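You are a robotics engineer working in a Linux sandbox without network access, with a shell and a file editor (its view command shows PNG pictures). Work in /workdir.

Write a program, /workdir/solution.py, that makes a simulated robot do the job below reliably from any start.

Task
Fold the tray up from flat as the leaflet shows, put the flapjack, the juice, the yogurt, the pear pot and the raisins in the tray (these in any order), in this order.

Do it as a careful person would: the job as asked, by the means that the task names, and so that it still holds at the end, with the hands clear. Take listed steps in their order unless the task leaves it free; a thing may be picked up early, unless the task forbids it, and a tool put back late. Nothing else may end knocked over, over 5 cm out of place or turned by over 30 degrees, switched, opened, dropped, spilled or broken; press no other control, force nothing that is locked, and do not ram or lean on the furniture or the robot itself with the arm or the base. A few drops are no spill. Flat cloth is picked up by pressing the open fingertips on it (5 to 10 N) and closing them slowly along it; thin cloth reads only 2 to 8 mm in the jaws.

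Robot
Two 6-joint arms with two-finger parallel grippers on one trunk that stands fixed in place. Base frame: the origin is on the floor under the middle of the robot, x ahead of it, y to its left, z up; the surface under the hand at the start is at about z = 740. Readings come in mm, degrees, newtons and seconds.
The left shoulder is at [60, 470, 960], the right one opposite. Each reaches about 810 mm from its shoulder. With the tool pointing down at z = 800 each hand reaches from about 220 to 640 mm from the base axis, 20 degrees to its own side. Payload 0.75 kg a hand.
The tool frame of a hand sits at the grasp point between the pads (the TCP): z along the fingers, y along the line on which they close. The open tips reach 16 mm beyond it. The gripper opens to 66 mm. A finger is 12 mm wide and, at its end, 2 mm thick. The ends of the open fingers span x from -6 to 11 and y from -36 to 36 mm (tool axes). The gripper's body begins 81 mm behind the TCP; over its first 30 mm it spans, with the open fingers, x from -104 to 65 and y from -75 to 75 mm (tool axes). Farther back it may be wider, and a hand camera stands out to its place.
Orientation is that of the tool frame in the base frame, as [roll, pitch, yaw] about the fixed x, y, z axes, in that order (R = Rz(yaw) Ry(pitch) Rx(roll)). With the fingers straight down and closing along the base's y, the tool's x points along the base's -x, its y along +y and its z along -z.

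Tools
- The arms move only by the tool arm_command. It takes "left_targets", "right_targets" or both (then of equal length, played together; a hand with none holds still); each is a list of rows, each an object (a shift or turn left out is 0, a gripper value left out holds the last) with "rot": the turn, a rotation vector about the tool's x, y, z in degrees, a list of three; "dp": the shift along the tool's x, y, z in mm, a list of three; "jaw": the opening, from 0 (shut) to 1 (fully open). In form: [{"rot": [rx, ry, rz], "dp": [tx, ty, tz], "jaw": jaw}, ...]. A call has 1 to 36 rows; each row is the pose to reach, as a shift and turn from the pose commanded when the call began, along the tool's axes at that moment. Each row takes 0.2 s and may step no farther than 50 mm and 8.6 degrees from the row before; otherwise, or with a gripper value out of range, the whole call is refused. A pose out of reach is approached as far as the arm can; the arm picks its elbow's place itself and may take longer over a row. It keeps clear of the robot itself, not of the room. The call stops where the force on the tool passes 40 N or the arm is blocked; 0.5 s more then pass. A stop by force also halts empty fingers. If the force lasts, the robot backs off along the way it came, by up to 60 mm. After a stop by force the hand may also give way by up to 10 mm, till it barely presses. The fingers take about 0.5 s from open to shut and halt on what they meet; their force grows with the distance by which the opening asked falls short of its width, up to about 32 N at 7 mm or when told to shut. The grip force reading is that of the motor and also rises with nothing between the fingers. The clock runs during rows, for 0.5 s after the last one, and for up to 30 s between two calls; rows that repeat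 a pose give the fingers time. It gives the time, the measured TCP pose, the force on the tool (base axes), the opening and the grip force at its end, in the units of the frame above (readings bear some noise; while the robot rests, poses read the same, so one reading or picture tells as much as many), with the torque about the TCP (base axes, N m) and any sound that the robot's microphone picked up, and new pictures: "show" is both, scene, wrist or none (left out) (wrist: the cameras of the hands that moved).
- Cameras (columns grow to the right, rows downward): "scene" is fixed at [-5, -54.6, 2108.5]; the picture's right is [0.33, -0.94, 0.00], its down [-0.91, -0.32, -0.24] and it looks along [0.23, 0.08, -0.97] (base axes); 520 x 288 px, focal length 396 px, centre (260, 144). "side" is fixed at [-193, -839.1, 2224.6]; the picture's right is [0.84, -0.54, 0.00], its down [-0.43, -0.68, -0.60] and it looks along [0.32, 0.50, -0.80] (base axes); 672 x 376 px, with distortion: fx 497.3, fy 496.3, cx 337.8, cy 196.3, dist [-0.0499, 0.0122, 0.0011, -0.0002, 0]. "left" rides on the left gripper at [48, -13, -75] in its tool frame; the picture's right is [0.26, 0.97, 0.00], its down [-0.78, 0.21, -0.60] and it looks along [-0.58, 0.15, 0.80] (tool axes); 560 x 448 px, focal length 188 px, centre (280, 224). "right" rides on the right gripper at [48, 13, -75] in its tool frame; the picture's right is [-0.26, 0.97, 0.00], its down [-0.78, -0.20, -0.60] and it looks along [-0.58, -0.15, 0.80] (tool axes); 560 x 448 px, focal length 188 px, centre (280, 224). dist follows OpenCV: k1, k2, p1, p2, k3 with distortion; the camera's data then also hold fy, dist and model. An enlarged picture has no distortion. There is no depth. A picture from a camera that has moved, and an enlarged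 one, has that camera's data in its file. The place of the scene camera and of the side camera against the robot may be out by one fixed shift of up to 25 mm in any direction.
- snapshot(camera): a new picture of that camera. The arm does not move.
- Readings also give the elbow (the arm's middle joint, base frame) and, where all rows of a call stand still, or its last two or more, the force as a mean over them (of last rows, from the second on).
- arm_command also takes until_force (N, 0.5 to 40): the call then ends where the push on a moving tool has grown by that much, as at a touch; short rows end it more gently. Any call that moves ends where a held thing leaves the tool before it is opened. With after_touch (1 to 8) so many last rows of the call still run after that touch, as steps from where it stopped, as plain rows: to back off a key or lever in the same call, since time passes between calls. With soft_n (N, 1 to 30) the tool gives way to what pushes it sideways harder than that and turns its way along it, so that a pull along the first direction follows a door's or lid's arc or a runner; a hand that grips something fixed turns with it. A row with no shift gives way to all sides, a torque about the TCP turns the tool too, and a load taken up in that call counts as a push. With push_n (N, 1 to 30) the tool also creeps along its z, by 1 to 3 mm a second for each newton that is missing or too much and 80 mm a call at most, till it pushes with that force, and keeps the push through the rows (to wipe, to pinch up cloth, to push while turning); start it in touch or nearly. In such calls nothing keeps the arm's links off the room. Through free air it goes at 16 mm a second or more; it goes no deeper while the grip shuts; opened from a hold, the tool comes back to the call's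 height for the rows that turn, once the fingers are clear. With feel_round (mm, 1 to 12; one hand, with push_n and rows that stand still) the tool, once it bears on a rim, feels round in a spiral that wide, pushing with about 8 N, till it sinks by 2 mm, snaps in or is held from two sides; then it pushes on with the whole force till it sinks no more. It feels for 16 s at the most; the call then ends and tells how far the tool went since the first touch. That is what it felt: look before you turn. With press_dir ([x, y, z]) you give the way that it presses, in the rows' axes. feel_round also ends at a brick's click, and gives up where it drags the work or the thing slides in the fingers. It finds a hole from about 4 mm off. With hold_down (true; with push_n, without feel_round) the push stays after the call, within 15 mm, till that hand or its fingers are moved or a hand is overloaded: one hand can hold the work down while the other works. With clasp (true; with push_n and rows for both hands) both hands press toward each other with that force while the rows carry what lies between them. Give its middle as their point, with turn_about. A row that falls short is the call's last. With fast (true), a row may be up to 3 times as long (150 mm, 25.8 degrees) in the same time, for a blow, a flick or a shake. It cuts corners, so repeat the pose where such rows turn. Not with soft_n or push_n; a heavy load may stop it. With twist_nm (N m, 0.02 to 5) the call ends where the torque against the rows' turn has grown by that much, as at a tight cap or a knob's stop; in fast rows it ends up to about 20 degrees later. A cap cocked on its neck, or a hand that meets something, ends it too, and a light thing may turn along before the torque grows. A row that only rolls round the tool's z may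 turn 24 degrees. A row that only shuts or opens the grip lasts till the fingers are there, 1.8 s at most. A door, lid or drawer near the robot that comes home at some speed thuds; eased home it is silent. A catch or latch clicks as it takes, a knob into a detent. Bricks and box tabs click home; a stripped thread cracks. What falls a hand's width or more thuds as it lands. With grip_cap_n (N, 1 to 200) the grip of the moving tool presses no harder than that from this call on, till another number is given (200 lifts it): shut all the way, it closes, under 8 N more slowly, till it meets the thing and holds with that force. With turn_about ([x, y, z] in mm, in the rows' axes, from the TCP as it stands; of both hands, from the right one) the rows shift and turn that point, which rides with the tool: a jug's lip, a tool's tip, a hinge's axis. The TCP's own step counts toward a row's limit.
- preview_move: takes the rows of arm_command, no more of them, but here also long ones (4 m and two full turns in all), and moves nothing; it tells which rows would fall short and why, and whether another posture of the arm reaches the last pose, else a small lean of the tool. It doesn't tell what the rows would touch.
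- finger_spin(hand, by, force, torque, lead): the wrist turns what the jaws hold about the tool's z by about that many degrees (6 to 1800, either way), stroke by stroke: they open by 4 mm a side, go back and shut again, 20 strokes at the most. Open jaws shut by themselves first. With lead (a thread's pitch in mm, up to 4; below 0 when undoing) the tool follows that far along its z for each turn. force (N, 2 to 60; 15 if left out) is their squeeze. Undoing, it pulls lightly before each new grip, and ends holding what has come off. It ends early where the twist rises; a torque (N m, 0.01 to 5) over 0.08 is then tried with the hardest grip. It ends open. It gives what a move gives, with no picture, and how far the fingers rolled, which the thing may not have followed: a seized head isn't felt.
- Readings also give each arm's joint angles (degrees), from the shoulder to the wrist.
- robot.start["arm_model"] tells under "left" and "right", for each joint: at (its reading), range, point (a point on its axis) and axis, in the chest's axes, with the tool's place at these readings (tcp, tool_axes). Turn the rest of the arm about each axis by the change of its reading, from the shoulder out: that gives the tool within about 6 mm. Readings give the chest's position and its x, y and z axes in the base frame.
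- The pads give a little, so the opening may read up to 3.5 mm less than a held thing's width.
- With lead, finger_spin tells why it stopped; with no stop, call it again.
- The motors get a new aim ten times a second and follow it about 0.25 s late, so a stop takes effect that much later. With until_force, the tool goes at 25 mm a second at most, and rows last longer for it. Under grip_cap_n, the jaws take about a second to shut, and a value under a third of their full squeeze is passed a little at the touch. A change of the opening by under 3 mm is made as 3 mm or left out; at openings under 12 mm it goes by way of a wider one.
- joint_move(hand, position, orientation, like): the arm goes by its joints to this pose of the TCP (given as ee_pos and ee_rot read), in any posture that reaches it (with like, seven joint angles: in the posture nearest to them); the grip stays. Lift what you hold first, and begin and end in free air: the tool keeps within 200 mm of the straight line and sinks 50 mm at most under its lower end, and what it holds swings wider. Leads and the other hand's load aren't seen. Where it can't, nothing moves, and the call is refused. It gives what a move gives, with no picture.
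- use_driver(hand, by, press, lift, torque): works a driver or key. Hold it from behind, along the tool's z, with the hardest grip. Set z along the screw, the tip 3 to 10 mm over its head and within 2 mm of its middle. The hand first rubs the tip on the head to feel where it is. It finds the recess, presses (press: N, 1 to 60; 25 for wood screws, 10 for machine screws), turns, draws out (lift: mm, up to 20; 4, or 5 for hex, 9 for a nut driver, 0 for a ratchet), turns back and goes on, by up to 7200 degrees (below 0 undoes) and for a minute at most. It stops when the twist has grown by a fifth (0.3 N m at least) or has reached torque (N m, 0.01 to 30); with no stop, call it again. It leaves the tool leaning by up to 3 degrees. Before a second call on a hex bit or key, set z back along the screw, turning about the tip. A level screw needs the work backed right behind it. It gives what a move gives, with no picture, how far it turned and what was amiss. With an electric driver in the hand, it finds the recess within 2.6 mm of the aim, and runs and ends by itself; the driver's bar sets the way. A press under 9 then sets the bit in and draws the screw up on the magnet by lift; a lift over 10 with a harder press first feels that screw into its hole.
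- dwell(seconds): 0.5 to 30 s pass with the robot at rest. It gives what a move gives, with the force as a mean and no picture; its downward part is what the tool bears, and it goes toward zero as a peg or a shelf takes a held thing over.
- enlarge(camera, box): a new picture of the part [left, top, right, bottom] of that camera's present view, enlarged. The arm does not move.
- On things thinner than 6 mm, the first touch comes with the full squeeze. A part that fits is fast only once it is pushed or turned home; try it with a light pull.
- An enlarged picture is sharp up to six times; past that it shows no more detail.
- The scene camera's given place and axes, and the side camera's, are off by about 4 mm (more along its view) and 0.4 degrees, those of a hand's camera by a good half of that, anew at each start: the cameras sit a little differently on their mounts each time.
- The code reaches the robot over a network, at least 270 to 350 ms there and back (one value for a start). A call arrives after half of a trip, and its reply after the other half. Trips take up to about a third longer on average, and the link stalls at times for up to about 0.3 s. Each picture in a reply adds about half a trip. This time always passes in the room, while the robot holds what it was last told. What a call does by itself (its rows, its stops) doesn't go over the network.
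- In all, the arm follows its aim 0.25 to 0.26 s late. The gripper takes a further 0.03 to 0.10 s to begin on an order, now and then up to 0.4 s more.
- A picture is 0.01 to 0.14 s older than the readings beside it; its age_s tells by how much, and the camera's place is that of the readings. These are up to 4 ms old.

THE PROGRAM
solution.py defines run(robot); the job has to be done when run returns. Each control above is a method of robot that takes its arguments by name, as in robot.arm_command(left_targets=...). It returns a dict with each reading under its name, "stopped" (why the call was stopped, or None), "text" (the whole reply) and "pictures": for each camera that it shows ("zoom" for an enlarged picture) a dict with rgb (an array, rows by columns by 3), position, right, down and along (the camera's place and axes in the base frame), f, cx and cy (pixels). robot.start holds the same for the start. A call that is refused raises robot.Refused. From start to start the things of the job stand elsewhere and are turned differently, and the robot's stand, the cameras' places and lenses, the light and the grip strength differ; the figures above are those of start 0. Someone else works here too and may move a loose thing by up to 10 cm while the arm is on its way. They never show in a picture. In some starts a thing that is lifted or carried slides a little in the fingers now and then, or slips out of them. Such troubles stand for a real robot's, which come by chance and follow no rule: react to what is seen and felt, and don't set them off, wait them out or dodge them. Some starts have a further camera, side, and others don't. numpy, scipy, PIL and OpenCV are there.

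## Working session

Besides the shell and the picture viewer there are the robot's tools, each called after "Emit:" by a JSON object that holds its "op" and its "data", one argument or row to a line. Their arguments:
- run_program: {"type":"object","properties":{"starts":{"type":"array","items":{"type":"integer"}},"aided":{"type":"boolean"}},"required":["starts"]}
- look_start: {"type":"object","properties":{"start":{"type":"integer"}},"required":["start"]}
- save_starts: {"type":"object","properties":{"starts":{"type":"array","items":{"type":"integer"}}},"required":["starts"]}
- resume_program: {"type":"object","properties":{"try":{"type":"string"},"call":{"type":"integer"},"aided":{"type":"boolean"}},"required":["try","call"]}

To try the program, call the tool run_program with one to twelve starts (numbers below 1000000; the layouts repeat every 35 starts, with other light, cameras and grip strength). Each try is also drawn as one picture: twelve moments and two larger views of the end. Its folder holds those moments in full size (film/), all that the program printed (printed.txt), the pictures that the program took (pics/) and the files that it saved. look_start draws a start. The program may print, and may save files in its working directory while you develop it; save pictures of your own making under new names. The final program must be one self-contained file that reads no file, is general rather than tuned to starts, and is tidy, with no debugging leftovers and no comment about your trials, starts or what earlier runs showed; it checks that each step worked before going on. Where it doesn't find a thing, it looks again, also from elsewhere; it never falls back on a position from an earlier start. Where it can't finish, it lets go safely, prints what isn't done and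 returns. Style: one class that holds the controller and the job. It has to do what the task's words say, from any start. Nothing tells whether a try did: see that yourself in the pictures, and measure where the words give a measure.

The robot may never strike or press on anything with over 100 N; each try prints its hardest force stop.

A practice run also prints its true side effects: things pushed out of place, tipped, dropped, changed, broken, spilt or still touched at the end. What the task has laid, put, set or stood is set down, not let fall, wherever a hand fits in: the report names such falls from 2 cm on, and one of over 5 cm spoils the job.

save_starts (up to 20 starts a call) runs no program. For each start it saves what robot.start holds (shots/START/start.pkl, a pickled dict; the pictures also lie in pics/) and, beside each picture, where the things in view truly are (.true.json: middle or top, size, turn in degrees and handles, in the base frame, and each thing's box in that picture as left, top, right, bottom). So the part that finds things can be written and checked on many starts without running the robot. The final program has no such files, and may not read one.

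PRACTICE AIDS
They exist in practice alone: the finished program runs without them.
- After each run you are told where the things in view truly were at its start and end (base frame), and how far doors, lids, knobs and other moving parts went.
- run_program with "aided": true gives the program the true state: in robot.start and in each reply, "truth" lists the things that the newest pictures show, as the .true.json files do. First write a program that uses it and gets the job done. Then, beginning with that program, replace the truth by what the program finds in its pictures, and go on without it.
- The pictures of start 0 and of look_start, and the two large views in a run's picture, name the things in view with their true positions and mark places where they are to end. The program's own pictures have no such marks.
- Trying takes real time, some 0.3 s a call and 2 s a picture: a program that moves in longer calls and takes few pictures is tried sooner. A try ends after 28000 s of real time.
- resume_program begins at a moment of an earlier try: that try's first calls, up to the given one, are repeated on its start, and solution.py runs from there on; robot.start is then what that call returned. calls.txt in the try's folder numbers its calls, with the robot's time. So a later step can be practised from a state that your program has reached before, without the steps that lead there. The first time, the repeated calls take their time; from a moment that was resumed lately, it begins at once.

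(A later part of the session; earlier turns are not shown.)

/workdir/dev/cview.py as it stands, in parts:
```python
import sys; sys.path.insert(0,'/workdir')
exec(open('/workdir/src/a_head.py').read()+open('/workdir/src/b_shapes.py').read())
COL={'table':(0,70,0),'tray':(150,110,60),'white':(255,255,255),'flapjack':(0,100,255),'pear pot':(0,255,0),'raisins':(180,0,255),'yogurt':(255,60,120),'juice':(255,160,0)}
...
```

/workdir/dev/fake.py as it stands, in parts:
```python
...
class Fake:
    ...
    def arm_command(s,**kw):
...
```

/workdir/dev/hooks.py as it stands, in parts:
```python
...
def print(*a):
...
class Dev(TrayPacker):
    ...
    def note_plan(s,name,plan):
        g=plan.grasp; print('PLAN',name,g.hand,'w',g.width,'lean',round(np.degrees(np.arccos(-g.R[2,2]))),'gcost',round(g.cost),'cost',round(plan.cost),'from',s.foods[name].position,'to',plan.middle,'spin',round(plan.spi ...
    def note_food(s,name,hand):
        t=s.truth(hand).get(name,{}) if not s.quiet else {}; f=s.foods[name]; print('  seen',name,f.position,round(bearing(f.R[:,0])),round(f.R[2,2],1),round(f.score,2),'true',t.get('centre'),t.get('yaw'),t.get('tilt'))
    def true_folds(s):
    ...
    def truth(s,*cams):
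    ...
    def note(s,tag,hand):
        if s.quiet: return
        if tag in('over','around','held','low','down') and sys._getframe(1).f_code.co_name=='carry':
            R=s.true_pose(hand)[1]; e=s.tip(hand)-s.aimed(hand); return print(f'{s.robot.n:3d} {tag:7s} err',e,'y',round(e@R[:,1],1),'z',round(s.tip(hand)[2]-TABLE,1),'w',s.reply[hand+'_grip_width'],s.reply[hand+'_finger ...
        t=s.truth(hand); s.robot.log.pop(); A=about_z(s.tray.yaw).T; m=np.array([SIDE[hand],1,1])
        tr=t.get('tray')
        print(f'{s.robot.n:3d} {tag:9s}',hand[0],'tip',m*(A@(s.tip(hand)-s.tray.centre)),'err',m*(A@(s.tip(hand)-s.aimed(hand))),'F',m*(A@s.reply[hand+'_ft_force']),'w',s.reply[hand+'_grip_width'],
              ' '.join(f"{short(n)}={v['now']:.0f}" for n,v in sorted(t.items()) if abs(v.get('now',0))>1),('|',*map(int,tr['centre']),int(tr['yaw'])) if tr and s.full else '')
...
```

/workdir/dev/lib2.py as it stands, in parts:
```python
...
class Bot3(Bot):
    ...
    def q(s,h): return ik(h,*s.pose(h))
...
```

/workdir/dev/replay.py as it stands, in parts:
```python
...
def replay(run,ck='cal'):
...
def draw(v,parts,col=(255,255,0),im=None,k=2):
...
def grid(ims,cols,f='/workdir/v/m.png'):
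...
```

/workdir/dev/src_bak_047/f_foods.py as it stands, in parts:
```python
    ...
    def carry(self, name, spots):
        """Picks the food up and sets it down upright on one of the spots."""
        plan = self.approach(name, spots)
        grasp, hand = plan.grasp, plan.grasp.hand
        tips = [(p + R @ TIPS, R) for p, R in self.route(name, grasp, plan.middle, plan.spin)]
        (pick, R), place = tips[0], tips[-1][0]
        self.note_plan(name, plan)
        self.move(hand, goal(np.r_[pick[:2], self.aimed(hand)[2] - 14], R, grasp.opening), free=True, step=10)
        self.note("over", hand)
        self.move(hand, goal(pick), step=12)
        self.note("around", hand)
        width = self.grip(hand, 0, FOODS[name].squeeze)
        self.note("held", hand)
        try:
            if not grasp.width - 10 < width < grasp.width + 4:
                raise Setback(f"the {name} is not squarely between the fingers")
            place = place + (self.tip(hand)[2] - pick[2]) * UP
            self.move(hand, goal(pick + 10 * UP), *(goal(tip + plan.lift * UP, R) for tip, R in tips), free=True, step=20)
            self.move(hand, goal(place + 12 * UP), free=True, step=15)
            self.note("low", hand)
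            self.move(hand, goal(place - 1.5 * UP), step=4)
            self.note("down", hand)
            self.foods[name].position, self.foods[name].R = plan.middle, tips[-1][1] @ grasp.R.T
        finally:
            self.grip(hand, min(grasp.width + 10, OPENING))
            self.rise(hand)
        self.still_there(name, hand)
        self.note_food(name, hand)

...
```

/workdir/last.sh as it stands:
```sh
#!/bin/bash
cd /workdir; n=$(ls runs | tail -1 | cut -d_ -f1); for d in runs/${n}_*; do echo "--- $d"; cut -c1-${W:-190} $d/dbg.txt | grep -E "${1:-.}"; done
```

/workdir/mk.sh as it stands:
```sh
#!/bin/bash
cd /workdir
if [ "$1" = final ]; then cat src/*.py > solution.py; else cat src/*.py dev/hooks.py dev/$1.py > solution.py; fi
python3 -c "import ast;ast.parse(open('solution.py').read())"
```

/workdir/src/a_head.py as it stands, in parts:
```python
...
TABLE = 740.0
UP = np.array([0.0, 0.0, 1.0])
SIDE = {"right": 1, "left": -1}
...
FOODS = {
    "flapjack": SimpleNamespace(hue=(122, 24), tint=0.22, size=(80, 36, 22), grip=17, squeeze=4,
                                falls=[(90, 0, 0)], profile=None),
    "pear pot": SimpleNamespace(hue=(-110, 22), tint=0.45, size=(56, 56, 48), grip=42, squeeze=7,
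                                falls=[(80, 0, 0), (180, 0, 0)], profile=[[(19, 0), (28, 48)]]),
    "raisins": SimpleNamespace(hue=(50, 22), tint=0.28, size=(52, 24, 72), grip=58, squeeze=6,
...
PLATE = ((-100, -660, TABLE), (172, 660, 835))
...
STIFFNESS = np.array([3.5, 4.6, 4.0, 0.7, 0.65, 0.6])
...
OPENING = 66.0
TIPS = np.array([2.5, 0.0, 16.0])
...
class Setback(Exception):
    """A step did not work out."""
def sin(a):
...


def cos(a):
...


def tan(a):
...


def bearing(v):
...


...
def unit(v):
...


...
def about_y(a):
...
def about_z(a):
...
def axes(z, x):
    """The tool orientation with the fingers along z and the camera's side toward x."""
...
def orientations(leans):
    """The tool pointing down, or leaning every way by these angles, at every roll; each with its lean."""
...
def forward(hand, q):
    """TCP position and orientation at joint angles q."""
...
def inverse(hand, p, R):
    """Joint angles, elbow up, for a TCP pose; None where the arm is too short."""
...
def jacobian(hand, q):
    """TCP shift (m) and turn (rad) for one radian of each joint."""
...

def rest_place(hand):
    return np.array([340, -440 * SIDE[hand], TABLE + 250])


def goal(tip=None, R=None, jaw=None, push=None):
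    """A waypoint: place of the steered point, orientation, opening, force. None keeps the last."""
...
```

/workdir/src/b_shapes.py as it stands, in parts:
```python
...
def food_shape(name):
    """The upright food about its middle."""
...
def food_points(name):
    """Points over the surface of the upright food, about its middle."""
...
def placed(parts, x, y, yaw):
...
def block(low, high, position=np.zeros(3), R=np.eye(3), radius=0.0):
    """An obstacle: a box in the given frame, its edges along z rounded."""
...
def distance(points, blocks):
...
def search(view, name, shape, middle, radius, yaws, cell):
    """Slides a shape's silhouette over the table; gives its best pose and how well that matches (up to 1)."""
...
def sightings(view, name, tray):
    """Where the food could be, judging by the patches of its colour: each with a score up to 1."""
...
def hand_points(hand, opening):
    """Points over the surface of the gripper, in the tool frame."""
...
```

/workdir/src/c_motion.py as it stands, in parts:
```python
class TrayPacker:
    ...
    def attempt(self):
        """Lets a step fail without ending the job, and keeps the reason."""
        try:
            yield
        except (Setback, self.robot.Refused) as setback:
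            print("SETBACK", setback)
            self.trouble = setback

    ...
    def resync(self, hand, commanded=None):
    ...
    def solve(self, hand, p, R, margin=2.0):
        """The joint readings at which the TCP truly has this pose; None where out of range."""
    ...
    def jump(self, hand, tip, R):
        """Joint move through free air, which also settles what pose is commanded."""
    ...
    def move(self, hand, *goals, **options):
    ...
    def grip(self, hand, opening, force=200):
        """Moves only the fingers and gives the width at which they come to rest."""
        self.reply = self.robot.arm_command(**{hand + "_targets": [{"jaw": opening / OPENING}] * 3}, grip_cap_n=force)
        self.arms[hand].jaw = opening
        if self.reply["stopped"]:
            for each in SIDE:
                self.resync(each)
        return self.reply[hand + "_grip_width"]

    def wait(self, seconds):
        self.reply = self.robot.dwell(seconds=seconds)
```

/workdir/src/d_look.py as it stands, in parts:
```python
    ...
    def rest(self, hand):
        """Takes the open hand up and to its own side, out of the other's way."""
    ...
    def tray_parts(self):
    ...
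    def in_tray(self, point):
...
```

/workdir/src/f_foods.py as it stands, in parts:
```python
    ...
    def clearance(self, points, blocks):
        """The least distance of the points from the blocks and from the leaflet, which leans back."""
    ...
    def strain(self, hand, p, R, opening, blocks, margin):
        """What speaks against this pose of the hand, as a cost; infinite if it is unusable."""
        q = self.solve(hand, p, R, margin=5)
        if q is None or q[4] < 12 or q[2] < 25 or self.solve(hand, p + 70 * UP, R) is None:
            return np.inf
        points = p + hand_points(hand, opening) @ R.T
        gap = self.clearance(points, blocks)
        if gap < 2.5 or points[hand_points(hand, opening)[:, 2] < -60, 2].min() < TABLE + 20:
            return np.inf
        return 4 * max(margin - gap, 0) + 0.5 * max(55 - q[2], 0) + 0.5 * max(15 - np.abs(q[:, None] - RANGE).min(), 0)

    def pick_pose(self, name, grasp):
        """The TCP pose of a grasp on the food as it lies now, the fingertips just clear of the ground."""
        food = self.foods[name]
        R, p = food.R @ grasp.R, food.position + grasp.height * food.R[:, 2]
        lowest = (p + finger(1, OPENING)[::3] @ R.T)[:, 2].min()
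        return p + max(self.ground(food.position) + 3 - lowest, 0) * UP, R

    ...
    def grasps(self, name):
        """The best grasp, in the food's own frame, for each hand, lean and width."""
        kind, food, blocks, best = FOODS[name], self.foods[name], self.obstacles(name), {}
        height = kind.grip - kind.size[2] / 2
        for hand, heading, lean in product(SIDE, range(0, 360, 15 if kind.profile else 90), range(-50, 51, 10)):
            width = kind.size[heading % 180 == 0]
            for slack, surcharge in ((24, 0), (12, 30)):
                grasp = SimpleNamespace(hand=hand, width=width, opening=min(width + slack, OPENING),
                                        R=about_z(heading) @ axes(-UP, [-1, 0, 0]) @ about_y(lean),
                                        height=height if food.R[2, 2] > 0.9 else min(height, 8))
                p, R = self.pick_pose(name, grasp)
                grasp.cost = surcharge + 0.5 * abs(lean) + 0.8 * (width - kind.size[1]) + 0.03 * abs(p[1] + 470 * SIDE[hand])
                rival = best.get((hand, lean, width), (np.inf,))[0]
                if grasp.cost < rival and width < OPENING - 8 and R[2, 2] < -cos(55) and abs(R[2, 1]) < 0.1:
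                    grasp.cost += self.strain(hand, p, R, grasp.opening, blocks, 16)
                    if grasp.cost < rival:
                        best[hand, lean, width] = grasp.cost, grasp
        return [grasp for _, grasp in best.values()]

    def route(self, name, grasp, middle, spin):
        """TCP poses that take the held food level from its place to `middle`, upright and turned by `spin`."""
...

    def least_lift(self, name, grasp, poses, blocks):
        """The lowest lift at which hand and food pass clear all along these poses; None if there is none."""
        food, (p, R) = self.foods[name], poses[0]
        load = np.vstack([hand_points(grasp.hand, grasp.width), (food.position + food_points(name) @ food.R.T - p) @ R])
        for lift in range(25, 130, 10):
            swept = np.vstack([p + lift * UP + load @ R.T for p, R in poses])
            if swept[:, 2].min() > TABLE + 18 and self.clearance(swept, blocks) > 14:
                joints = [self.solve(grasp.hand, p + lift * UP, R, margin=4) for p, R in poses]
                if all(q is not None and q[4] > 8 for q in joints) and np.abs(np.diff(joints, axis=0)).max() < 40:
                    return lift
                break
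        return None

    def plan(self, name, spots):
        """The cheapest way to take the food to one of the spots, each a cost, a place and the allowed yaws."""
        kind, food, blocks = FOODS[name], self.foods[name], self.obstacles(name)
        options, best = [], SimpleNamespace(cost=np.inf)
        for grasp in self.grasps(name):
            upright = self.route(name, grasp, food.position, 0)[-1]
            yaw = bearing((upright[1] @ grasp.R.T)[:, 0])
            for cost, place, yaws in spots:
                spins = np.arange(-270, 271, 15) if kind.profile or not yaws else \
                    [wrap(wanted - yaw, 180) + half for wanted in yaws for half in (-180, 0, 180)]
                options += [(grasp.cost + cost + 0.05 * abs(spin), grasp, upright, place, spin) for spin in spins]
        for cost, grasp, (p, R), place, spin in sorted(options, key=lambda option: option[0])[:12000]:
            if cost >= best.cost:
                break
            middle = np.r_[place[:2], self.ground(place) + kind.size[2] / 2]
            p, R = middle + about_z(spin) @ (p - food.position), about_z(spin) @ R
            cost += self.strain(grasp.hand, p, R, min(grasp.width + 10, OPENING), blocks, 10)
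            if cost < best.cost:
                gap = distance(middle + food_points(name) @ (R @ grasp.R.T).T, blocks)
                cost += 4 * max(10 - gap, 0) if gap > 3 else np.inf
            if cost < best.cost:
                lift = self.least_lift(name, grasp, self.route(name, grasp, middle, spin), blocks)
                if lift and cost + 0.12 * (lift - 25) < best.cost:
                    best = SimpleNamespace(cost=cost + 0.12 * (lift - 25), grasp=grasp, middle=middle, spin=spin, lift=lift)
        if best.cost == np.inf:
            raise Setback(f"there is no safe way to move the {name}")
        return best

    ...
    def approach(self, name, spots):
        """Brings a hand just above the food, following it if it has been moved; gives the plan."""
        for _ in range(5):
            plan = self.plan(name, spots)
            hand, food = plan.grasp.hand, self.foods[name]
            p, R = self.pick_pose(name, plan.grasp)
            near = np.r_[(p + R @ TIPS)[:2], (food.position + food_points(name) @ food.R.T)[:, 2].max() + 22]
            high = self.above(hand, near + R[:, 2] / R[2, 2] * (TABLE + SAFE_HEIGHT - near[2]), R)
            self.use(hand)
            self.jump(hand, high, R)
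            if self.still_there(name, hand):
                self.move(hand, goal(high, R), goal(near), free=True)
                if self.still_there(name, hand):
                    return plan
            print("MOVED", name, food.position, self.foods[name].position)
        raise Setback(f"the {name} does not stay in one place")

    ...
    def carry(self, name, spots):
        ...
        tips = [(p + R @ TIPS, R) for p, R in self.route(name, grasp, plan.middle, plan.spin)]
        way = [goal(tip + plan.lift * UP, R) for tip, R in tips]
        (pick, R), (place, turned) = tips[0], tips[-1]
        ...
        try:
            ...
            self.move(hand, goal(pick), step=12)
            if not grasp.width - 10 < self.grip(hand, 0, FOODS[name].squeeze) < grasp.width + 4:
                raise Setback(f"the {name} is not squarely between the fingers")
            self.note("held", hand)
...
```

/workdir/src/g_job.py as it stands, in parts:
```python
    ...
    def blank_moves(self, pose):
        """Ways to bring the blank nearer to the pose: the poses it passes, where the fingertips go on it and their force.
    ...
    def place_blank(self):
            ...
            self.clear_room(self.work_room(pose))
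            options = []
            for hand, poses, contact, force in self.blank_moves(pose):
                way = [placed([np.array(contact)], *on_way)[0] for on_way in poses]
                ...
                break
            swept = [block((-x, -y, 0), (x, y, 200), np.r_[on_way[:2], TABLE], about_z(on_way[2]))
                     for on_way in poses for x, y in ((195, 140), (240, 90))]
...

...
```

Emit:
{"op": "run_program", "data": {
  "starts": [15,23,3],
  "aided": true
}}

```text
start 15: the program crashed; ended at 105 s after 68 calls; force stops 0; side effects: none; picture: runs/052_start15/film.png
truly, at the start (base frame, mm): tray middle [326.0, -91.0, 741.0], turned -94.0 degrees; flapjack middle [516.0, -149.0, 751.0], turned -21.0 degrees; tray inside top [330.0, -92.0, 743.0], turned -94.0 degrees; juice middle [393.0, 282.0, 792.0], turned -75.0 degrees; yogurt middle [266.0, -418.0, 783.0], turned -125.0 degrees; pear pot middle [388.0, -432.0, 764.0], turned -44.0 degrees; raisins middle [208.0, 176.0, 776.0], turned -131.0 degrees; tray left wall top middle [337.0, 78.0, 741.0], turned to 0.0 degrees (shut 90.0, open 0.0); tray left outer wall middle [335.0, 48.0, 741.0], turned to 0.0 degrees (shut 90.0, open 0.0); tray left inner wall middle [338.0, 107.0, 741.0], turned to 0.0 degrees (shut 90.0, open 0.0); tray left back ear middle [436.0, 46.0, 741.0], turned to 0.0 degrees (shut 90.0, open 0.0); tray left front ear middle [233.0, 59.0, 741.0], turned to 0.0 degrees (shut 90.0, open 0.0); tray back wall middle [429.0, -98.0, 741.0], turned to 0.0 degrees (shut 90.0, open 0.0); tray front wall middle [223.0, -85.0, 741.0], turned to 0.0 degrees (shut 90.0, open 0.0); tray right back ear middle [418.0, -242.0, 741.0], turned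 to 0.0 degrees (shut 90.0, open 0.0); tray right inner wall middle [313.0, -290.0, 741.0], turned to 0.0 degrees (shut 90.0, open 0.0)
truly, at the end (base frame, mm): tray middle [326.0, -91.0, 741.0], turned -94.0 degrees; flapjack middle [516.0, -149.0, 751.0], turned -21.0 degrees; tray inside top [330.0, -92.0, 743.0], turned -94.0 degrees; juice middle [403.0, 376.0, 792.0], turned -75.0 degrees; yogurt middle [266.0, -418.0, 783.0], turned -125.0 degrees; pear pot middle [388.0, -432.0, 764.0], turned -44.0 degrees; raisins middle [208.0, 176.0, 776.0], turned -131.0 degrees; tray left front ear middle [233.0, 59.0, 741.0], turned to 0.0 degrees (shut 90.0, open 0.0); tray left inner wall middle [338.0, 107.0, 741.0], turned to 0.0 degrees (shut 90.0, open 0.0); tray left wall top middle [337.0, 78.0, 741.0], turned to 0.0 degrees (shut 90.0, open 0.0); tray left outer wall middle [335.0, 48.0, 741.0], turned to 0.0 degrees (shut 90.0, open 0.0); tray left back ear middle [436.0, 46.0, 741.0], turned to 0.0 degrees (shut 90.0, open 0.0); tray front wall middle [223.0, -85.0, 741.0], turned to 0.0 degrees (shut 90.0, open 0.0); tray right inner wall middle [313.0, -290.0, 741.0], turned to 0.0 degrees (shut 90.0, open 0.0); tray right wall top middle [315.0, -261.0, 741.0], turned to 0.0 degrees (shut 90.0, open 0.0); tray right outer wall middle [317.0, -231.0, 741.0], turned to 0.0 degrees (shut 90.0, open 0.0)
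truly, parts that move: tray left wall top turns from 90 (shut) to 0 (open) degrees: 0 at the start, 0 to 0 on the way, 0 at the end; tray left outer wall turns from 90 (shut) to 0 (open) degrees: 0 at the start, 0 to 0 on the way, 0 at the end; tray left inner wall turns from 90 (shut) to 0 (open) degrees: 0 at the start, 0 to 0 on the way, 0 at the end; tray left back ear turns from 90 (shut) to 0 (open) degrees: 0 at the start, 0 to 0 on the way, 0 at the end; tray left front ear turns from 90 (shut) to 0 (open) degrees: 0 at the start, 0 to 0 on the way, 0 at the end; tray back wall turns from 90 (shut) to 0 (open) degrees: 0 at the start, 0 to 0 on the way, 0 at the end; tray front wall turns from 90 (shut) to 0 (open) degrees: 0 at the start, 0 to 0 on the way, 0 at the end; tray right back ear turns from 90 (shut) to 0 (open) degrees: 0 at the start, 0 to 0 on the way, 0 at the end
Traceback (most recent call last):
  File "solution.py", line 1504, in run
    try: exp(job)
         ~~~^^^^^
  File "solution.py", line 1509, in exp
    def exp(j): j.run(); print('END',j.packed,j.trouble,j.reply['t'])
                ~~~~~^^
  File "solution.py", line 1370, in run
    self.place_blank()
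    ~~~~~~~~~~~~~~~~^^
  File "solution.py", line 1437, in place_blank
    def place_blank(s): super().place_blank(); s.save('slid')
                        ~~~~~~~~~~~~~~~~~~~^^
  File "solution.py", line 1295, in place_blank
    self.clear_room(self.work_room(pose))
    ~~~~~~~~~~~~~~~^^^^^^^^^^^^^^^^^^^^^^
  File "solution.py", line 1252, in clear_room
    self.carry(name, self.table_spots(name, room))
    ~~~~~~~~~~^^^^^^^^^^^^^^^^^^^^^^^^^^^^^^^^^^^^
  File "solution.py", line 1439, in carry
    def carry(s,name,spots): s.save(str(s.robot.n),False); print('CARRY',name,s.robot.n); super().carry(name,spots)
                             ~~~~~~^^^^^^^^^^^^^^^^^^^^^^
  File "solution.py", line 1493, in save
    pickle.dump((s.robot.n,d),open(f'ck_{name}.pkl','wb'))
    ~~~~~~~~~~~^^^^^^^^^^^^^^^^^^^^^^^^^^^^^^^^^^^^^^^^^^^
_pickle.PicklingError: Can't pickle <class '<run_path>.Setback'>: import of module '<run_path>' failed

start 23: the program crashed; ended at 194 s after 129 calls; force stops 0; side effects: none; picture: runs/052_start23/film.png
truly, at the start (base frame, mm): tray middle [402.0, -79.0, 741.0], turned 139.0 degrees; flapjack middle [542.0, -415.0, 751.0], turned 174.0 degrees; tray inside top [399.0, -82.0, 743.0], turned 139.0 degrees; juice middle [473.0, 291.0, 792.0], turned -93.0 degrees; yogurt middle [330.0, -370.0, 783.0], turned -162.0 degrees; pear pot middle [334.0, -514.0, 764.0], turned -144.0 degrees; raisins middle [327.0, 307.0, 776.0], turned 113.0 degrees; tray right outer wall middle [296.0, 12.0, 741.0], turned to 0.0 degrees (shut 90.0, open 0.0); tray right front ear middle [360.0, 92.0, 741.0], turned to 0.0 degrees (shut 90.0, open 0.0); tray right wall top middle [274.0, 32.0, 741.0], turned to 0.0 degrees (shut 90.0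, open 0.0); tray right inner wall middle [251.0, 51.0, 741.0], turned to 0.0 degrees (shut 90.0, open 0.0); tray front wall middle [470.0, -1.0, 741.0], turned to 0.0 degrees (shut 90.0, open 0.0); tray left back ear middle [445.0, -251.0, 741.0], turned to 0.0 degrees (shut 90.0, open 0.0); tray right back ear middle [226.0, -62.0, 741.0], turned to 0.0 degrees (shut 90.0, open 0.0); tray back wall middle [335.0, -158.0, 741.0], turned to 0.0 degrees (shut 90.0, open 0.0); tray left outer wall middle [508.0, -171.0, 741.0], turned to 0.0 degrees (shut 90.0, open 0.0)
truly, at the end (base frame, mm): tray middle [402.0, -79.0, 741.0], turned 139.0 degrees; flapjack middle [542.0, -415.0, 751.0], turned 174.0 degrees; tray inside top [399.0, -82.0, 743.0], turned 139.0 degrees; juice middle [483.0, 378.0, 792.0], turned -93.0 degrees; yogurt middle [263.0, -424.0, 783.0], turned -161.0 degrees; pear pot middle [334.0, -514.0, 764.0], turned -144.0 degrees; raisins middle [282.0, 257.0, 776.0], turned 113.0 degrees; tray left back ear middle [445.0, -251.0, 741.0], turned to 0.0 degrees (shut 90.0, open 0.0); tray left inner wall middle [553.0, -210.0, 741.0], turned to 0.0 degrees (shut 90.0, open 0.0); tray left wall top middle [531.0, -191.0, 741.0], turned to 0.0 degrees (shut 90.0, open 0.0); tray left outer wall middle [508.0, -171.0, 741.0], turned to 0.0 degrees (shut 90.0, open 0.0); leaflet middle [738.0, -156.0, 873.0], turned -86.0 degrees; tray left front ear middle [578.0, -97.0, 741.0], turned to 0.0 degrees (shut 90.0, open 0.0); tray back wall middle [335.0, -158.0, 741.0], turned to 0.0 degrees (shut 90.0, open 0.0); napkin pack middle [775.0, -694.0, 785.0], turned -83.0 degrees; tray right front ear middle [360.0, 92.0, 741.0], turned to 0.0 degrees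 (shut 90.0, open 0.0)
truly, parts that move: tray right outer wall turns from 90 (shut) to 0 (open) degrees: 0 at the start, 0 to 0 on the way, 0 at the end; tray right front ear turns from 90 (shut) to 0 (open) degrees: 0 at the start, 0 to 0 on the way, 0 at the end; tray right wall top turns from 90 (shut) to 0 (open) degrees: 0 at the start, 0 to 0 on the way, 0 at the end; tray right inner wall turns from 90 (shut) to 0 (open) degrees: 0 at the start, 0 to 0 on the way, 0 at the end; tray front wall turns from 90 (shut) to 0 (open) degrees: 0 at the start, 0 to 0 on the way, 0 at the end; tray left back ear turns from 90 (shut) to 0 (open) degrees: 0 at the start, 0 to 0 on the way, 0 at the end; tray right back ear turns from 90 (shut) to 0 (open) degrees: 0 at the start, 0 to 0 on the way, 0 at the end; tray back wall turns from 90 (shut) to 0 (open) degrees: 0 at the start, 0 to 0 on the way, 0 at the end
Traceback (most recent call last):
  File "solution.py", line 1504, in run
    try: exp(job)
         ~~~^^^^^
  File "solution.py", line 1509, in exp
    def exp(j): j.run(); print('END',j.packed,j.trouble,j.reply['t'])
                ~~~~~^^
  File "solution.py", line 1370, in run
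    self.place_blank()
    ~~~~~~~~~~~~~~~~^^
  File "solution.py", line 1437, in place_blank
    def place_blank(s): super().place_blank(); s.save('slid')
                        ~~~~~~~~~~~~~~~~~~~^^
  File "solution.py", line 1309, in place_blank
    self.clear_room(self.work_room(pose) + swept + [block((-90, -90, 0), (90, 90, 200), tip, radius=90) for tip in way])
    ~~~~~~~~~~~~~~~^^^^^^^^^^^^^^^^^^^^^^^^^^^^^^^^^^^^^^^^^^^^^^^^^^^^^^^^^^^^^^^^^^^^^^^^^^^^^^^^^^^^^^^^^^^^^^^^^^^^^
  File "solution.py", line 1252, in clear_room
    self.carry(name, self.table_spots(name, room))
    ~~~~~~~~~~^^^^^^^^^^^^^^^^^^^^^^^^^^^^^^^^^^^^
  File "solution.py", line 1439, in carry
    def carry(s,name,spots): s.save(str(s.robot.n),False); print('CARRY',name,s.robot.n); super().carry(name,spots)
                             ~~~~~~^^^^^^^^^^^^^^^^^^^^^^
  File "solution.py", line 1493, in save
    pickle.dump((s.robot.n,d),open(f'ck_{name}.pkl','wb'))
    ~~~~~~~~~~~^^^^^^^^^^^^^^^^^^^^^^^^^^^^^^^^^^^^^^^^^^^
_pickle.PicklingError: Can't pickle <class '<run_path>.Setback'>: import of module '<run_path>' failed

start 3: the program ran to its end; ended at 166 s after 105 calls; force stops 1, the hardest at 41 N; side effects: none; picture: runs/052_start3/film.png
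truly, at the start (base frame, mm): tray middle [478.0, -33.0, 741.0], turned 85.0 degrees; flapjack middle [598.0, -297.0, 751.0], turned -132.0 degrees; tray inside top [474.0, -32.0, 743.0], turned 85.0 degrees; juice middle [630.0, 300.0, 792.0], turned -84.0 degrees; yogurt middle [706.0, -280.0, 783.0], turned 161.0 degrees; pear pot middle [446.0, -354.0, 764.0], turned -98.0 degrees; raisins middle [599.0, 230.0, 776.0], turned -77.0 degrees; tray left inner wall middle [459.0, -231.0, 741.0], turned to 0.0 degrees (shut 90.0, open 0.0); tray left wall top middle [462.0, -202.0, 741.0], turned to 0.0 degrees (shut 90.0, open 0.0); tray left back ear middle [363.0, -167.0, 741.0], turned to 0.0 degrees (shut 90.0, open 0.0); tray left outer wall middle [465.0, -172.0, 741.0], turned to 0.0 degrees (shut 90.0, open 0.0); tray left front ear middle [566.0, -186.0, 741.0], turned to 0.0 degrees (shut 90.0, open 0.0); tray back wall middle [375.0, -23.0, 741.0], turned to 0.0 degrees (shut 90.0, open 0.0); tray front wall middle [581.0, -42.0, 741.0], turned to 0.0 degrees (shut 90.0, open 0.0)
truly, at the end (base frame, mm): tray middle [484.0, -31.0, 741.0], turned 88.0 degrees; flapjack middle [403.0, -478.0, 751.0], turned -132.0 degrees; tray inside top [480.0, -31.0, 743.0], turned 88.0 degrees; juice middle [630.0, 300.0, 792.0], turned -84.0 degrees; yogurt middle [706.0, -280.0, 783.0], turned 161.0 degrees; pear pot middle [522.0, -419.0, 764.0], turned -98.0 degrees; raisins middle [522.0, 377.0, 776.0], turned -77.0 degrees; tray left inner wall middle [476.0, -230.0, 742.0], turned to 0.0 degrees (shut 90.0, open 0.0); tray left back ear middle [377.0, -171.0, 742.0], turned to 0.0 degrees (shut 90.0, open 0.0); tray left wall top middle [477.0, -201.0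, 742.0], turned to 0.0 degrees (shut 90.0, open 0.0); tray left outer wall middle [478.0, -171.0, 742.0], turned to 0.0 degrees (shut 90.0, open 0.0); tray right inner wall middle [493.0, 168.0, 742.0], turned to -0.0 degrees (shut 90.0, open 0.0); tray right back ear middle [389.0, 117.0, 742.0], turned to 0.0 degrees (shut 90.0, open 0.0); tray right wall top middle [492.0, 138.0, 742.0], turned to 0.0 degrees (shut 90.0, open 0.0); tray left front ear middle [580.0, -180.0, 742.0], turned to 0.0 degrees (shut 90.0, open 0.0); tray right outer wall middle [490.0, 109.0, 742.0], turned to 0.0 degrees (shut 90.0, open 0.0)
truly, parts that move: tray left inner wall turns from 90 (shut) to 0 (open) degrees: 0 at the start, 0 to 0 on the way, 0 at the end; tray left wall top turns from 90 (shut) to 0 (open) degrees: 0 at the start, 0 to 0 on the way, 0 at the end; tray left back ear turns from 90 (shut) to 0 (open) degrees: 0 at the start, 0 to 0 on the way, 0 at the end; tray left outer wall turns from 90 (shut) to 0 (open) degrees: 0 at the start, 0 to 0 on the way, 0 at the end; tray left front ear turns from 90 (shut) to 0 (open) degrees: 0 at the start, 0 to 0 on the way, 0 at the end; tray back wall turns from 90 (shut) to 0 (open) degrees: 0 at the start, 0 to 0 on the way, 0 at the end; tray front wall turns from 90 (shut) to 0 (open) degrees: 0 at the start, 0 to 0 on the way, -0 at the end; tray right inner wall turns from 90 (shut) to 0 (open) degrees: 0 at the start, 0 to 0 on the way, -0 at the end
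```

```bash
cd /workdir; W=170 ./last.sh "SETBACK|STEP|HEIGHT|END|MOVED|BLANK|!!|Not done" | sed -E "s/; the commanded.*//" | awk '/^STEP/{printf "%s%s%s ",$2,$3,$4; next}{print}'
```

```text
--- runs/052_start15
   !! 68 left hand out of reach, approached as far as the arm can: row 5 (row 5: the arm would meet the robot's body; short by 5.0 mm and 0.0 degrees)
SETBACK a move ended early: out of reach
--- runs/052_start23
SETBACK the flapjack is not squarely between the fingers
--- runs/052_start3
   !! 101 stopped in row 7 (right hand): the force on the tool passed its limit at 41 N (the readings are from after the stop)
SETBACK a move ended early: stopped in row 7 (right hand): the force on the tool passed its limit at 41 N (the readings are from after the stop)
Not done: the tray is not folded up, the flapjack is not in the tray, the pear pot is not in the tray, the raisins is not in the tray, the yogurt is not in the tray, the 
END set() a move ended early: stopped in row 7 (right hand): the force on the tool passed its limit at 41 N (the readings are from after the stop)
```

```bash
cd /workdir && sed -i 's/self.trouble = setback/self.trouble = str(setback)/' src/c_motion.py; tail -4 runs/052_start15/dbg.txt | cut -c1-200; tail -7 runs/052_start23/dbg.txt | cut -c1-200; sed -n '96,103p' runs/052_start3/calls.txt; cat > /tmp/u2.py <<'EOF'
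exec(open('/workdir/dev/replay.py').read())
ims=[]
for run,name,lo in (('052_start15','raisins',63),('052_start23','flapjack',116)):
  j,V,T=replay(run,'survey')
  for v in V:
    if v.n>lo:
        S=sightings(v,name,j.tray_parts()); print(v.n,v.camera,v.position,[(s.position,round(bearing(s.R[:,0])),round(s.R[2,2],1),round(s.score,2)) for s in S])
        im=draw(v,[],k=1)
        for s in S[:1]: draw(v,[s.position+p@s.R.T for p in food_shape(name)],im=im,k=1)
        ims.append(im)
grid(ims[:4],2)
EOF
python3 /tmp/u2.py
```

```text
  seen juice [401.2 380.8 792.5] 106 1.0 0.82 true [403.0, 376.0, 792.0] -75.0 0
CARRY raisins 65
   !! 68 left hand out of reach, approached as far as the arm can: row 5 (row 5: the arm would meet the robot's body; short by 5.0 mm and 0.0 degrees)
SETBACK a move ended early: out of reach
108 held    err [-1.3  1.1 -2.1] y 1.3 z 69.9 w 37.4 7.0
111 low       l tip [237.9 395.8  82.7] err [0.5 0.5 0.7] F [-0.4  0.3 -0.3] w 37.4  
113 down      l tip [237.9 395.6  69.5] err [0.6 0.2 1.1] F [-0.5 -0.1  3.1] w 37.4  
  seen juice [480.5 379.9 792.5] 87 1.0 0.96 true [483.0, 378.0, 792.0] -93.0 0
CARRY flapjack 118
PLAN flapjack right w 36 lean 0 gcost 2 cost 5 from [ 539.6 -412.3  751. ] to [ 520. -480.  751.] spin 0 lift 25 t 178.5
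SETBACK the flapjack is not squarely between the fingers
96 148.3 s snapshot
97 148.8 s snapshot
98 151.3 s joint_move
99 153.2 s arm_command
100 155.2 s arm_command
101 157.7 s arm_command
102 159.9 s arm_command
103 161.7 s arm_command
64 left [426.8 338.9 990. ] []
65 left [426.8 338.9 990. ] []
67 left [301.  314.  922.9] [(array([202.9, 176.5, 776. ]), 48, 1.0, 0.76), (array([190.9, 174. , 752. ]), 151, 0.0, 0.38), (array([198.6, 172. , 766. ]), 48, 0.0, 0.71)]
117 left [490.7 334.6 986.5] [(array([746.1, 416. , 751. ]), 171, 1.0, 0.39), (array([730.5, 416. , 758. ]), 159, 0.0, 0.29)]
118 left [490.7 334.6 986.5] [(array([746.6, 416.7, 751. ]), 169, 1.0, 0.43), (array([732.2, 416. , 758. ]), 159, 0.0, 0.33)]
121 right [ 492.  -396.9  984.3] [(array([ 539.6, -412.1,  751. ]), 174, 1.0, 0.94), (array([ 536.8, -412. ,  758. ]), 160, 0.0, 0.48)]
123 right [ 493.9 -394.6  867.5] [(array([ 539.6, -412.3,  751. ]), -6, 1.0, 0.93), (array([ 522.8, -410.1,  758. ]), -4, 0.0, 0.47)]
```

View /workdir/v/m.png

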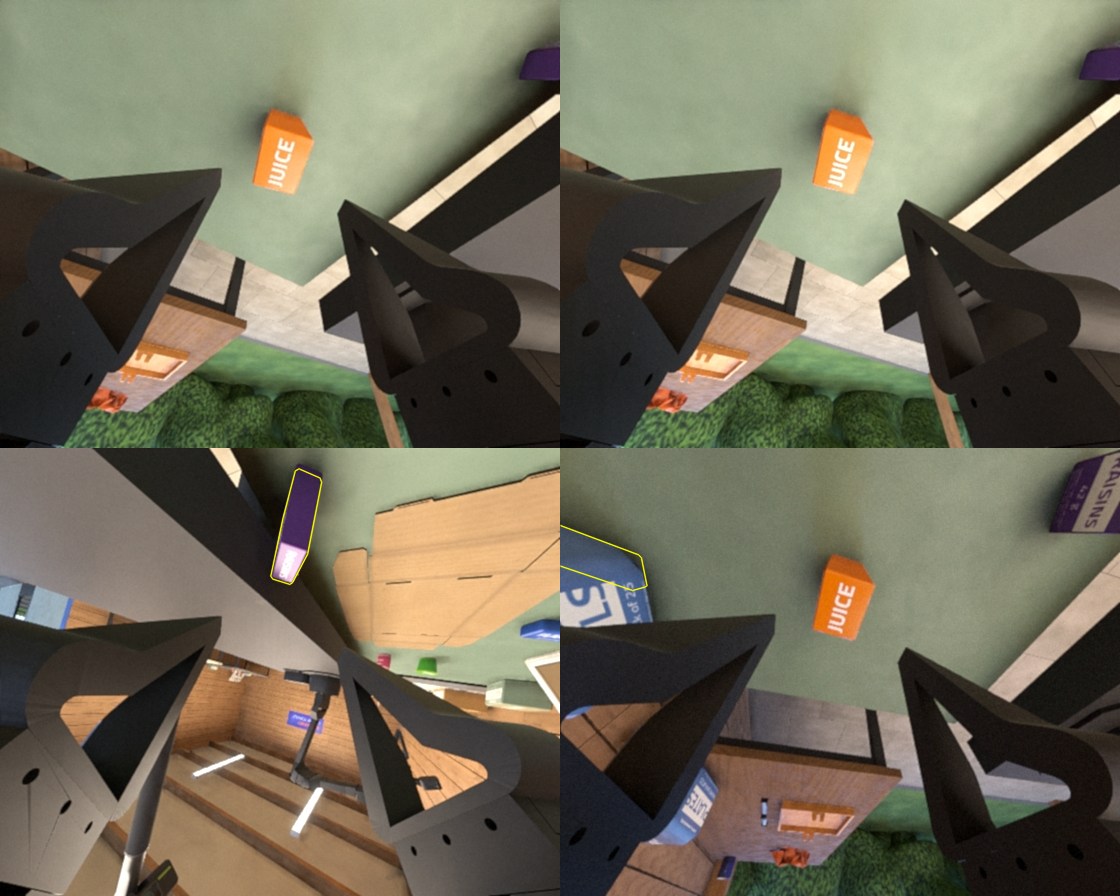

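```bash
cd /workdir && cat > dev/h2.py <<'EOF'
import re
def exp(j):
    for h in SIDE: j.rest(h)
    h='left'; out=[]; first=True
    for jaw in (66,30):
      for lean,heading,roll in [(0,0,0),(0,0,180),(0,0,90),(0,0,135),(0,0,228),(20,0,180),(20,48,228),(40,48,228),(40,0,180),(30,0,90)]:
        R=axes([-tan(lean)*cos(heading),-tan(lean)*sin(heading),-1],[cos(roll),sin(roll),0])
        try: j.jump(h,np.array([330,176,TABLE+200.]),R)
        except Exception as e: print(e); continue
        if j.arms[h].jaw!=jaw: j.grip(h,jaw)
        p0,R0=j.arms[h].commanded; res=[]
        for z in (20,45,70,95):
            xs=np.arange(305,160,-4.)[:36]
            rep=j.robot.preview_move(left_targets=[{'dp':(R0.T@(np.array([x,176,TABLE+z])-R@TIPS-p0)).tolist(),'jaw':jaw/66} for x in xs])
            if first: print(list(rep),rep['text'][:700]); first=False
            m=re.search(r"row (\d+)",rep['text']); x=xs[int(m.group(1))-1] if m else None
            gap=distance(np.array([x,176,TABLE+z])-R@TIPS+hand_points(h,jaw)@R.T,[block(*PLATE)]) if m else -1
            res.append((x,round(gap))); out.append((jaw,R,z,x))
        print(jaw,lean,heading,roll,res)
    pickle.dump(out,open('guard.pkl','wb'))
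EOF
sed -i "s/            for ln in rep.get('text','').split('\\\\n'):/            for ln in rep.get('text','').split('\\\\n') if k!='preview_move' else []:/" dev/hooks.py; ./mk.sh h2
```

```text
(no output)
```

Emit:
{"op": "run_program", "data": {
  "starts": [15],
  "aided": true
}}

```text
start 15: the program ran to its end; ended at 76 s after 105 calls; force stops 0; side effects: none; picture: runs/053_start15/film.png
truly, at the start (base frame, mm): tray middle [326.0, -91.0, 741.0], turned -94.0 degrees; flapjack middle [516.0, -149.0, 751.0], turned -21.0 degrees; tray inside top [330.0, -92.0, 743.0], turned -94.0 degrees; juice middle [393.0, 282.0, 792.0], turned -75.0 degrees; yogurt middle [266.0, -418.0, 783.0], turned -125.0 degrees; pear pot middle [388.0, -432.0, 764.0], turned -44.0 degrees; raisins middle [208.0, 176.0, 776.0], turned -131.0 degrees; tray left wall top middle [337.0, 78.0, 741.0], turned to 0.0 degrees (shut 90.0, open 0.0); tray left outer wall middle [335.0, 48.0, 741.0], turned to 0.0 degrees (shut 90.0, open 0.0); tray left inner wall middle [338.0, 107.0, 741.0], turned to 0.0 degrees (shut 90.0, open 0.0); tray left back ear middle [436.0, 46.0, 741.0], turned to 0.0 degrees (shut 90.0, open 0.0); tray left front ear middle [233.0, 59.0, 741.0], turned to 0.0 degrees (shut 90.0, open 0.0); tray back wall middle [429.0, -98.0, 741.0], turned to 0.0 degrees (shut 90.0, open 0.0); tray front wall middle [223.0, -85.0, 741.0], turned to 0.0 degrees (shut 90.0, open 0.0); tray right back ear middle [418.0, -242.0, 741.0], turned to 0.0 degrees (shut 90.0, open 0.0); tray right inner wall middle [313.0, -290.0, 741.0], turned to 0.0 degrees (shut 90.0, open 0.0)
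truly, at the end (base frame, mm): tray middle [326.0, -91.0, 741.0], turned -94.0 degrees; flapjack middle [516.0, -149.0, 751.0], turned -21.0 degrees; tray inside top [330.0, -92.0, 743.0], turned -94.0 degrees; juice middle [393.0, 282.0, 792.0], turned -75.0 degrees; yogurt middle [266.0, -418.0, 783.0], turned -125.0 degrees; pear pot middle [388.0, -432.0, 764.0], turned -44.0 degrees; raisins middle [208.0, 176.0, 776.0], turned -131.0 degrees; tray left inner wall middle [338.0, 107.0, 741.0], turned to 0.0 degrees (shut 90.0, open 0.0); tray left wall top middle [337.0, 78.0, 741.0], turned to 0.0 degrees (shut 90.0, open 0.0); tray left outer wall middle [335.0, 48.0, 741.0], turned to 0.0 degrees (shut 90.0, open 0.0); tray left front ear middle [233.0, 59.0, 741.0], turned to 0.0 degrees (shut 90.0, open 0.0); tray left back ear middle [436.0, 46.0, 741.0], turned to 0.0 degrees (shut 90.0, open 0.0); tray right inner wall middle [313.0, -290.0, 741.0], turned to 0.0 degrees (shut 90.0, open 0.0); tray right wall top middle [315.0, -261.0, 741.0], turned to 0.0 degrees (shut 90.0, open 0.0); tray right outer wall middle [317.0, -231.0, 741.0], turned to 0.0 degrees (shut 90.0, open 0.0); tray right back ear middle [418.0, -242.0, 741.0], turned to 0.0 degrees (shut 90.0, open 0.0)
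truly, parts that move: tray left wall top turns from 90 (shut) to 0 (open) degrees: 0 at the start, 0 to 0 on the way, 0 at the end; tray left outer wall turns from 90 (shut) to 0 (open) degrees: 0 at the start, 0 to 0 on the way, 0 at the end; tray left inner wall turns from 90 (shut) to 0 (open) degrees: 0 at the start, 0 to 0 on the way, 0 at the end; tray left back ear turns from 90 (shut) to 0 (open) degrees: 0 at the start, 0 to 0 on the way, 0 at the end; tray left front ear turns from 90 (shut) to 0 (open) degrees: 0 at the start, 0 to 0 on the way, 0 at the end; tray back wall turns from 90 (shut) to 0 (open) degrees: 0 at the start, 0 to 0 on the way, 0 at the end; tray front wall turns from 90 (shut) to 0 (open) degrees: 0 at the start, 0 to 0 on the way, 0 at the end; tray right back ear turns from 90 (shut) to 0 (open) degrees: 0 at the start, 0 to 0 on the way, 0 at the end
```

```bash
cd /workdir && W=600 ./last.sh
```

```text
--- runs/053_start15
['stopped', 'text', 'left hand would fall short', 'truth', 'pictures'] left hand would fall short: row 27, 28, 29, 30, 31, 32, 33, 34, 35, 36 (row 27: the arm would meet the robot's body; short by 6.0 mm and 0.0 degrees; no clear posture reaches the last pose from here)
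66 0 0 0 [(201.0, 8), (197.0, 4), (185.0, 0), (177.0, 0)]
66 0 0 180 [(197.0, 4), (189.0, 0), (185.0, 0), (181.0, 3)]
66 0 0 90 [(233.0, 0), (229.0, 2), (217.0, 0), (209.0, 2)]
66 0 0 135 [(233.0, 2), (225.0, 0), (213.0, 0), (201.0, 0)]
66 0 0 228 [(233.0, 1), (225.0, 0), (213.0, 0), (205.0, 3)]
66 20 0 180 [(177.0, 0), (181.0, 3), (181.0, 3), (173.0, 2)]
66 20 48 228 [(217.0, 1), (213.0, 0), (205.0, 0), (201.0, 2)]
66 40 48 228 [(201.0, 0), (201.0, 0), (205.0, 3), (197.0, 2)]
66 40 0 180 [(173.0, 0), (177.0, 0), (177.0, 0), (173.0, 4)]
66 30 0 90 [(205.0, 3), (205.0, 3), (205.0, 3), (None, -1)]
30 0 0 0 [(201.0, 8), (197.0, 4), (185.0, 0), (177.0, 0)]
30 0 0 180 [(197.0, 4), (189.0, 0), (185.0, 0), (181.0, 3)]
30 0 0 90 [(217.0, 2), (209.0, 0), (201.0, 2), (189.0, 0)]
30 0 0 135 [(221.0, 3), (209.0, 0), (201.0, 1), (189.0, 1)]
30 0 0 228 [(221.0, 2), (209.0, 0), (201.0, 0), (189.0, 0)]
30 20 0 180 [(177.0, 0), (181.0, 3), (181.0, 3), (173.0, 2)]
30 20 48 228 [(205.0, 2), (201.0, 0), (193.0, 0), (185.0, 2)]
30 40 48 228 [(193.0, 2), (189.0, 0), (189.0, 0), (185.0, 3)]
30 40 0 180 [(173.0, 0), (177.0, 0), (177.0, 0), (173.0, 4)]
30 30 0 90 [(189.0, 2), (189.0, 2), (189.0, 2), (None, -1)]
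```

```bash
cd /workdir && python3 - <<'EOF'
f=open('src/f_foods.py').read()
f=f.replace('''        points = p + hand_points(hand, opening) @ R.T
        gap = self.clearance(points, blocks)
        if gap < 2.5 or points[hand_points(hand, opening)[:, 2] < -60, 2].min() < TABLE + 20:
''','''        body, (read_p, read_R) = hand_points(hand, opening), forward(hand, q)
        points = p + body @ R.T
        gap = min(self.clearance(points, blocks), distance(read_p + body @ read_R.T, [block(*PLATE)]) - 4)
        if gap < 2.5 or points[body[:, 2] < -60, 2].min() < TABLE + 20:
''')
f=f.replace("food.position + grasp.height * food.R[:, 2]\n","food.position + food.R @ grasp.place\n")
old=f[f.index("            for slack, surcharge"):f.index("                p, R = self.pick_pose(name, grasp)\n                grasp.cost")]
f=f.replace(old,'''            tool = about_z(heading) @ axes(-UP, [-1, 0, 0]) @ about_y(lean)
            for slack, back, surcharge in ((24, 0, 0), (12, 8, 30)):
                grasp = SimpleNamespace(hand=hand, width=width, opening=min(width + slack, OPENING),
                                        R=tool, place=height * UP - back * tool[:, 2])
''')
f=f.replace("        height = kind.grip - kind.size[2] / 2\n","        height = min(kind.grip - kind.size[2] / 2, np.inf if food.R[2, 2] > 0.9 else 8)\n")
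old=f[f.index("    def least_lift"):f.index("    def plan(")]
f=f.replace(old,'''    def least_lifts(self, name, grasp, poses, blocks):
        """How high each pose has to be for the hand and a sagging food to pass clear; None if they cannot."""
        food, (p, R) = self.foods[name], poses[0]
        points = food.position + food_points(name) @ food.R.T
        load = np.vstack([hand_points(grasp.hand, grasp.width), (points - p) @ R, (points - 12 * UP - p) @ R])
        lift, lifts = 25, []
        for p, R in poses:
            margin = min(14, 2 + 0.3 * np.linalg.norm(p - poses[0][0]), 2 + 0.3 * np.linalg.norm(p - poses[-1][0]))
            points = p + load @ R.T
            while lift < 140 and (points[:, 2].min() + lift < TABLE + 10 or self.clearance(points + lift * UP, blocks) < margin):
                lift += 10
            lifts.append(lift)
        lifts = lifts[1:] + lifts[-1:]
        joints = [self.solve(grasp.hand, p + lift * UP, R, margin=4) for (p, R), lift in zip(poses, lifts)]
        usable = lift < 140 and all(q is not None and q[4] > 8 for q in joints) and np.abs(np.diff(joints, axis=0)).max() < 40
        return lifts if usable else None

''')
f=f.replace('''                lift = self.least_lift(name, grasp, self.route(name, grasp, middle, spin), blocks)
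                if lift and cost + 0.12 * (lift - 25) < best.cost:
                    best = SimpleNamespace(cost=cost + 0.12 * (lift - 25), grasp=grasp, middle=middle, spin=spin, lift=lift)
''','''                lifts = self.least_lifts(name, grasp, self.route(name, grasp, middle, spin), blocks)
                cost += 0.12 * max(lifts[-1] - (85 if self.in_tray(middle) else 25), 0) if lifts else np.inf
            if cost < best.cost:
                best = SimpleNamespace(cost=cost, grasp=grasp, middle=middle, spin=spin, lifts=lifts)
''')
f=f.replace("way = [goal(tip + plan.lift * UP, R) for tip, R in tips]","way = [goal(tip + lift * UP, R) for (tip, R), lift in zip(tips, plan.lifts)]")
f=f.replace("self.move(hand, goal(high, R), goal(near), free=True)","self.move(hand, goal(high, R, plan.grasp.opening), goal(near), free=True)")
f=f.replace('''            if not grasp.width - 10 < self.grip(hand, 0, FOODS[name].squeeze) < grasp.width + 4:
                raise Setback(f"the {name} is not squarely between the fingers")''','''            width = self.grip(hand, 0, FOODS[name].squeeze)
            if not grasp.width - 10 < width < grasp.width + 4:
                raise Setback(f"the fingers close to {width:.0f} mm on the {name}")''')
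open('src/f_foods.py','w').write(f)

c=open('src/c_motion.py').read()
old=c[c.index("        self.reply = self.robot.arm_command(**{hand + \"_targets\": [{\"jaw\""):c.index("    def wait")]
c=c.replace(old,'''        self.arms[hand].jaw = opening
        for _ in range(3):
            self.reply = self.robot.arm_command(**{hand + "_targets": [{"jaw": opening / OPENING}] * 3}, grip_cap_n=force)
            if self.reply["stopped"]:
                for each in SIDE:
                    self.resync(each)
            if opening or self.reply[hand + "_finger_force"] > 0.85 * force:
                break
        return self.reply[hand + "_grip_width"]

''')
open('src/c_motion.py','w').write(c)

a=open('src/a_head.py').read()
a=a.replace('''def rest_place(''','''def digging(hand, tip, R, direction):
    """How much of the friction on fingertips that slide this way the soft arm turns into more pressure."""
    J = jacobian(hand, inverse(hand, tip - R @ TIPS, R))[:3]
    give = (J / STIFFNESS) @ J.T
    return max(give[2] @ unit(direction) / give[2, 2], 0)


def rest_place(''')
open('src/a_head.py','w').write(a)
g=open('src/g_job.py').read()
old=g[g.index("            options = []\n"):g.index("            swept = [")]
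g=g.replace(old,'''            moves, options = self.blank_moves(pose), []
            if not moves:
                return
            for (hand, poses, contact, force), (lean, R) in product(moves, orientations((15, 30))):
                way = [placed([np.array(contact)], *on_way)[0] for on_way in poses]
                cost = max(self.strain(hand, tip - R @ TIPS, R, 0, [block(*PLATE)], 20) for tip in (way[0], way[-1]))
                if cost < np.inf:
                    cost += 0.5 * lean + 80 * digging(hand, way[-1], R, way[-1] - way[0]) + 0.1 * np.linalg.norm((poses[-1] - pose)[:2])
                    options.append((cost, hand, poses, way, R, force))
            if not options:
                break
            _, hand, poses, way, R, force = min(options, key=lambda option: option[0])
            print("DRAG", hand, way[0], way[-1], R[:, 2], digging(hand, way[-1], R, way[-1] - way[0]))
''')
open('src/g_job.py','w').write(g)
h=open('dev/hooks.py').read()
h=h.replace("'lift',plan.lift,","'lift',plan.lifts[0],plan.lifts[-1],").replace("f_code.co_name=='carry'","f_code.co_name in('carry','set_down')")
h=h.replace("t=s.truth(hand).get(name,{}) if not s.quiet else {};","t={t['name']:t for t in s.robot.log[-1][3].get('truth',[])}.get(name,{});")
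open('dev/hooks.py','w').write(h)
EOF
./mk.sh all; cat > sum.sh <<'EOF'
#!/bin/bash
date; W=170 /workdir/last.sh "SETBACK|STEP|HEIGHT|END|MOVED|BLANK|!!|Not done${1:+|$1}" | sed -E "s/; the commanded.*//; s/[()',]//g" | awk '/^STEP/{printf "%s:%s%s ",$2,substr($3,1,1),$4; next}{print}'
EOF
chmod +x sum.sh
```

```text
(no output)
```

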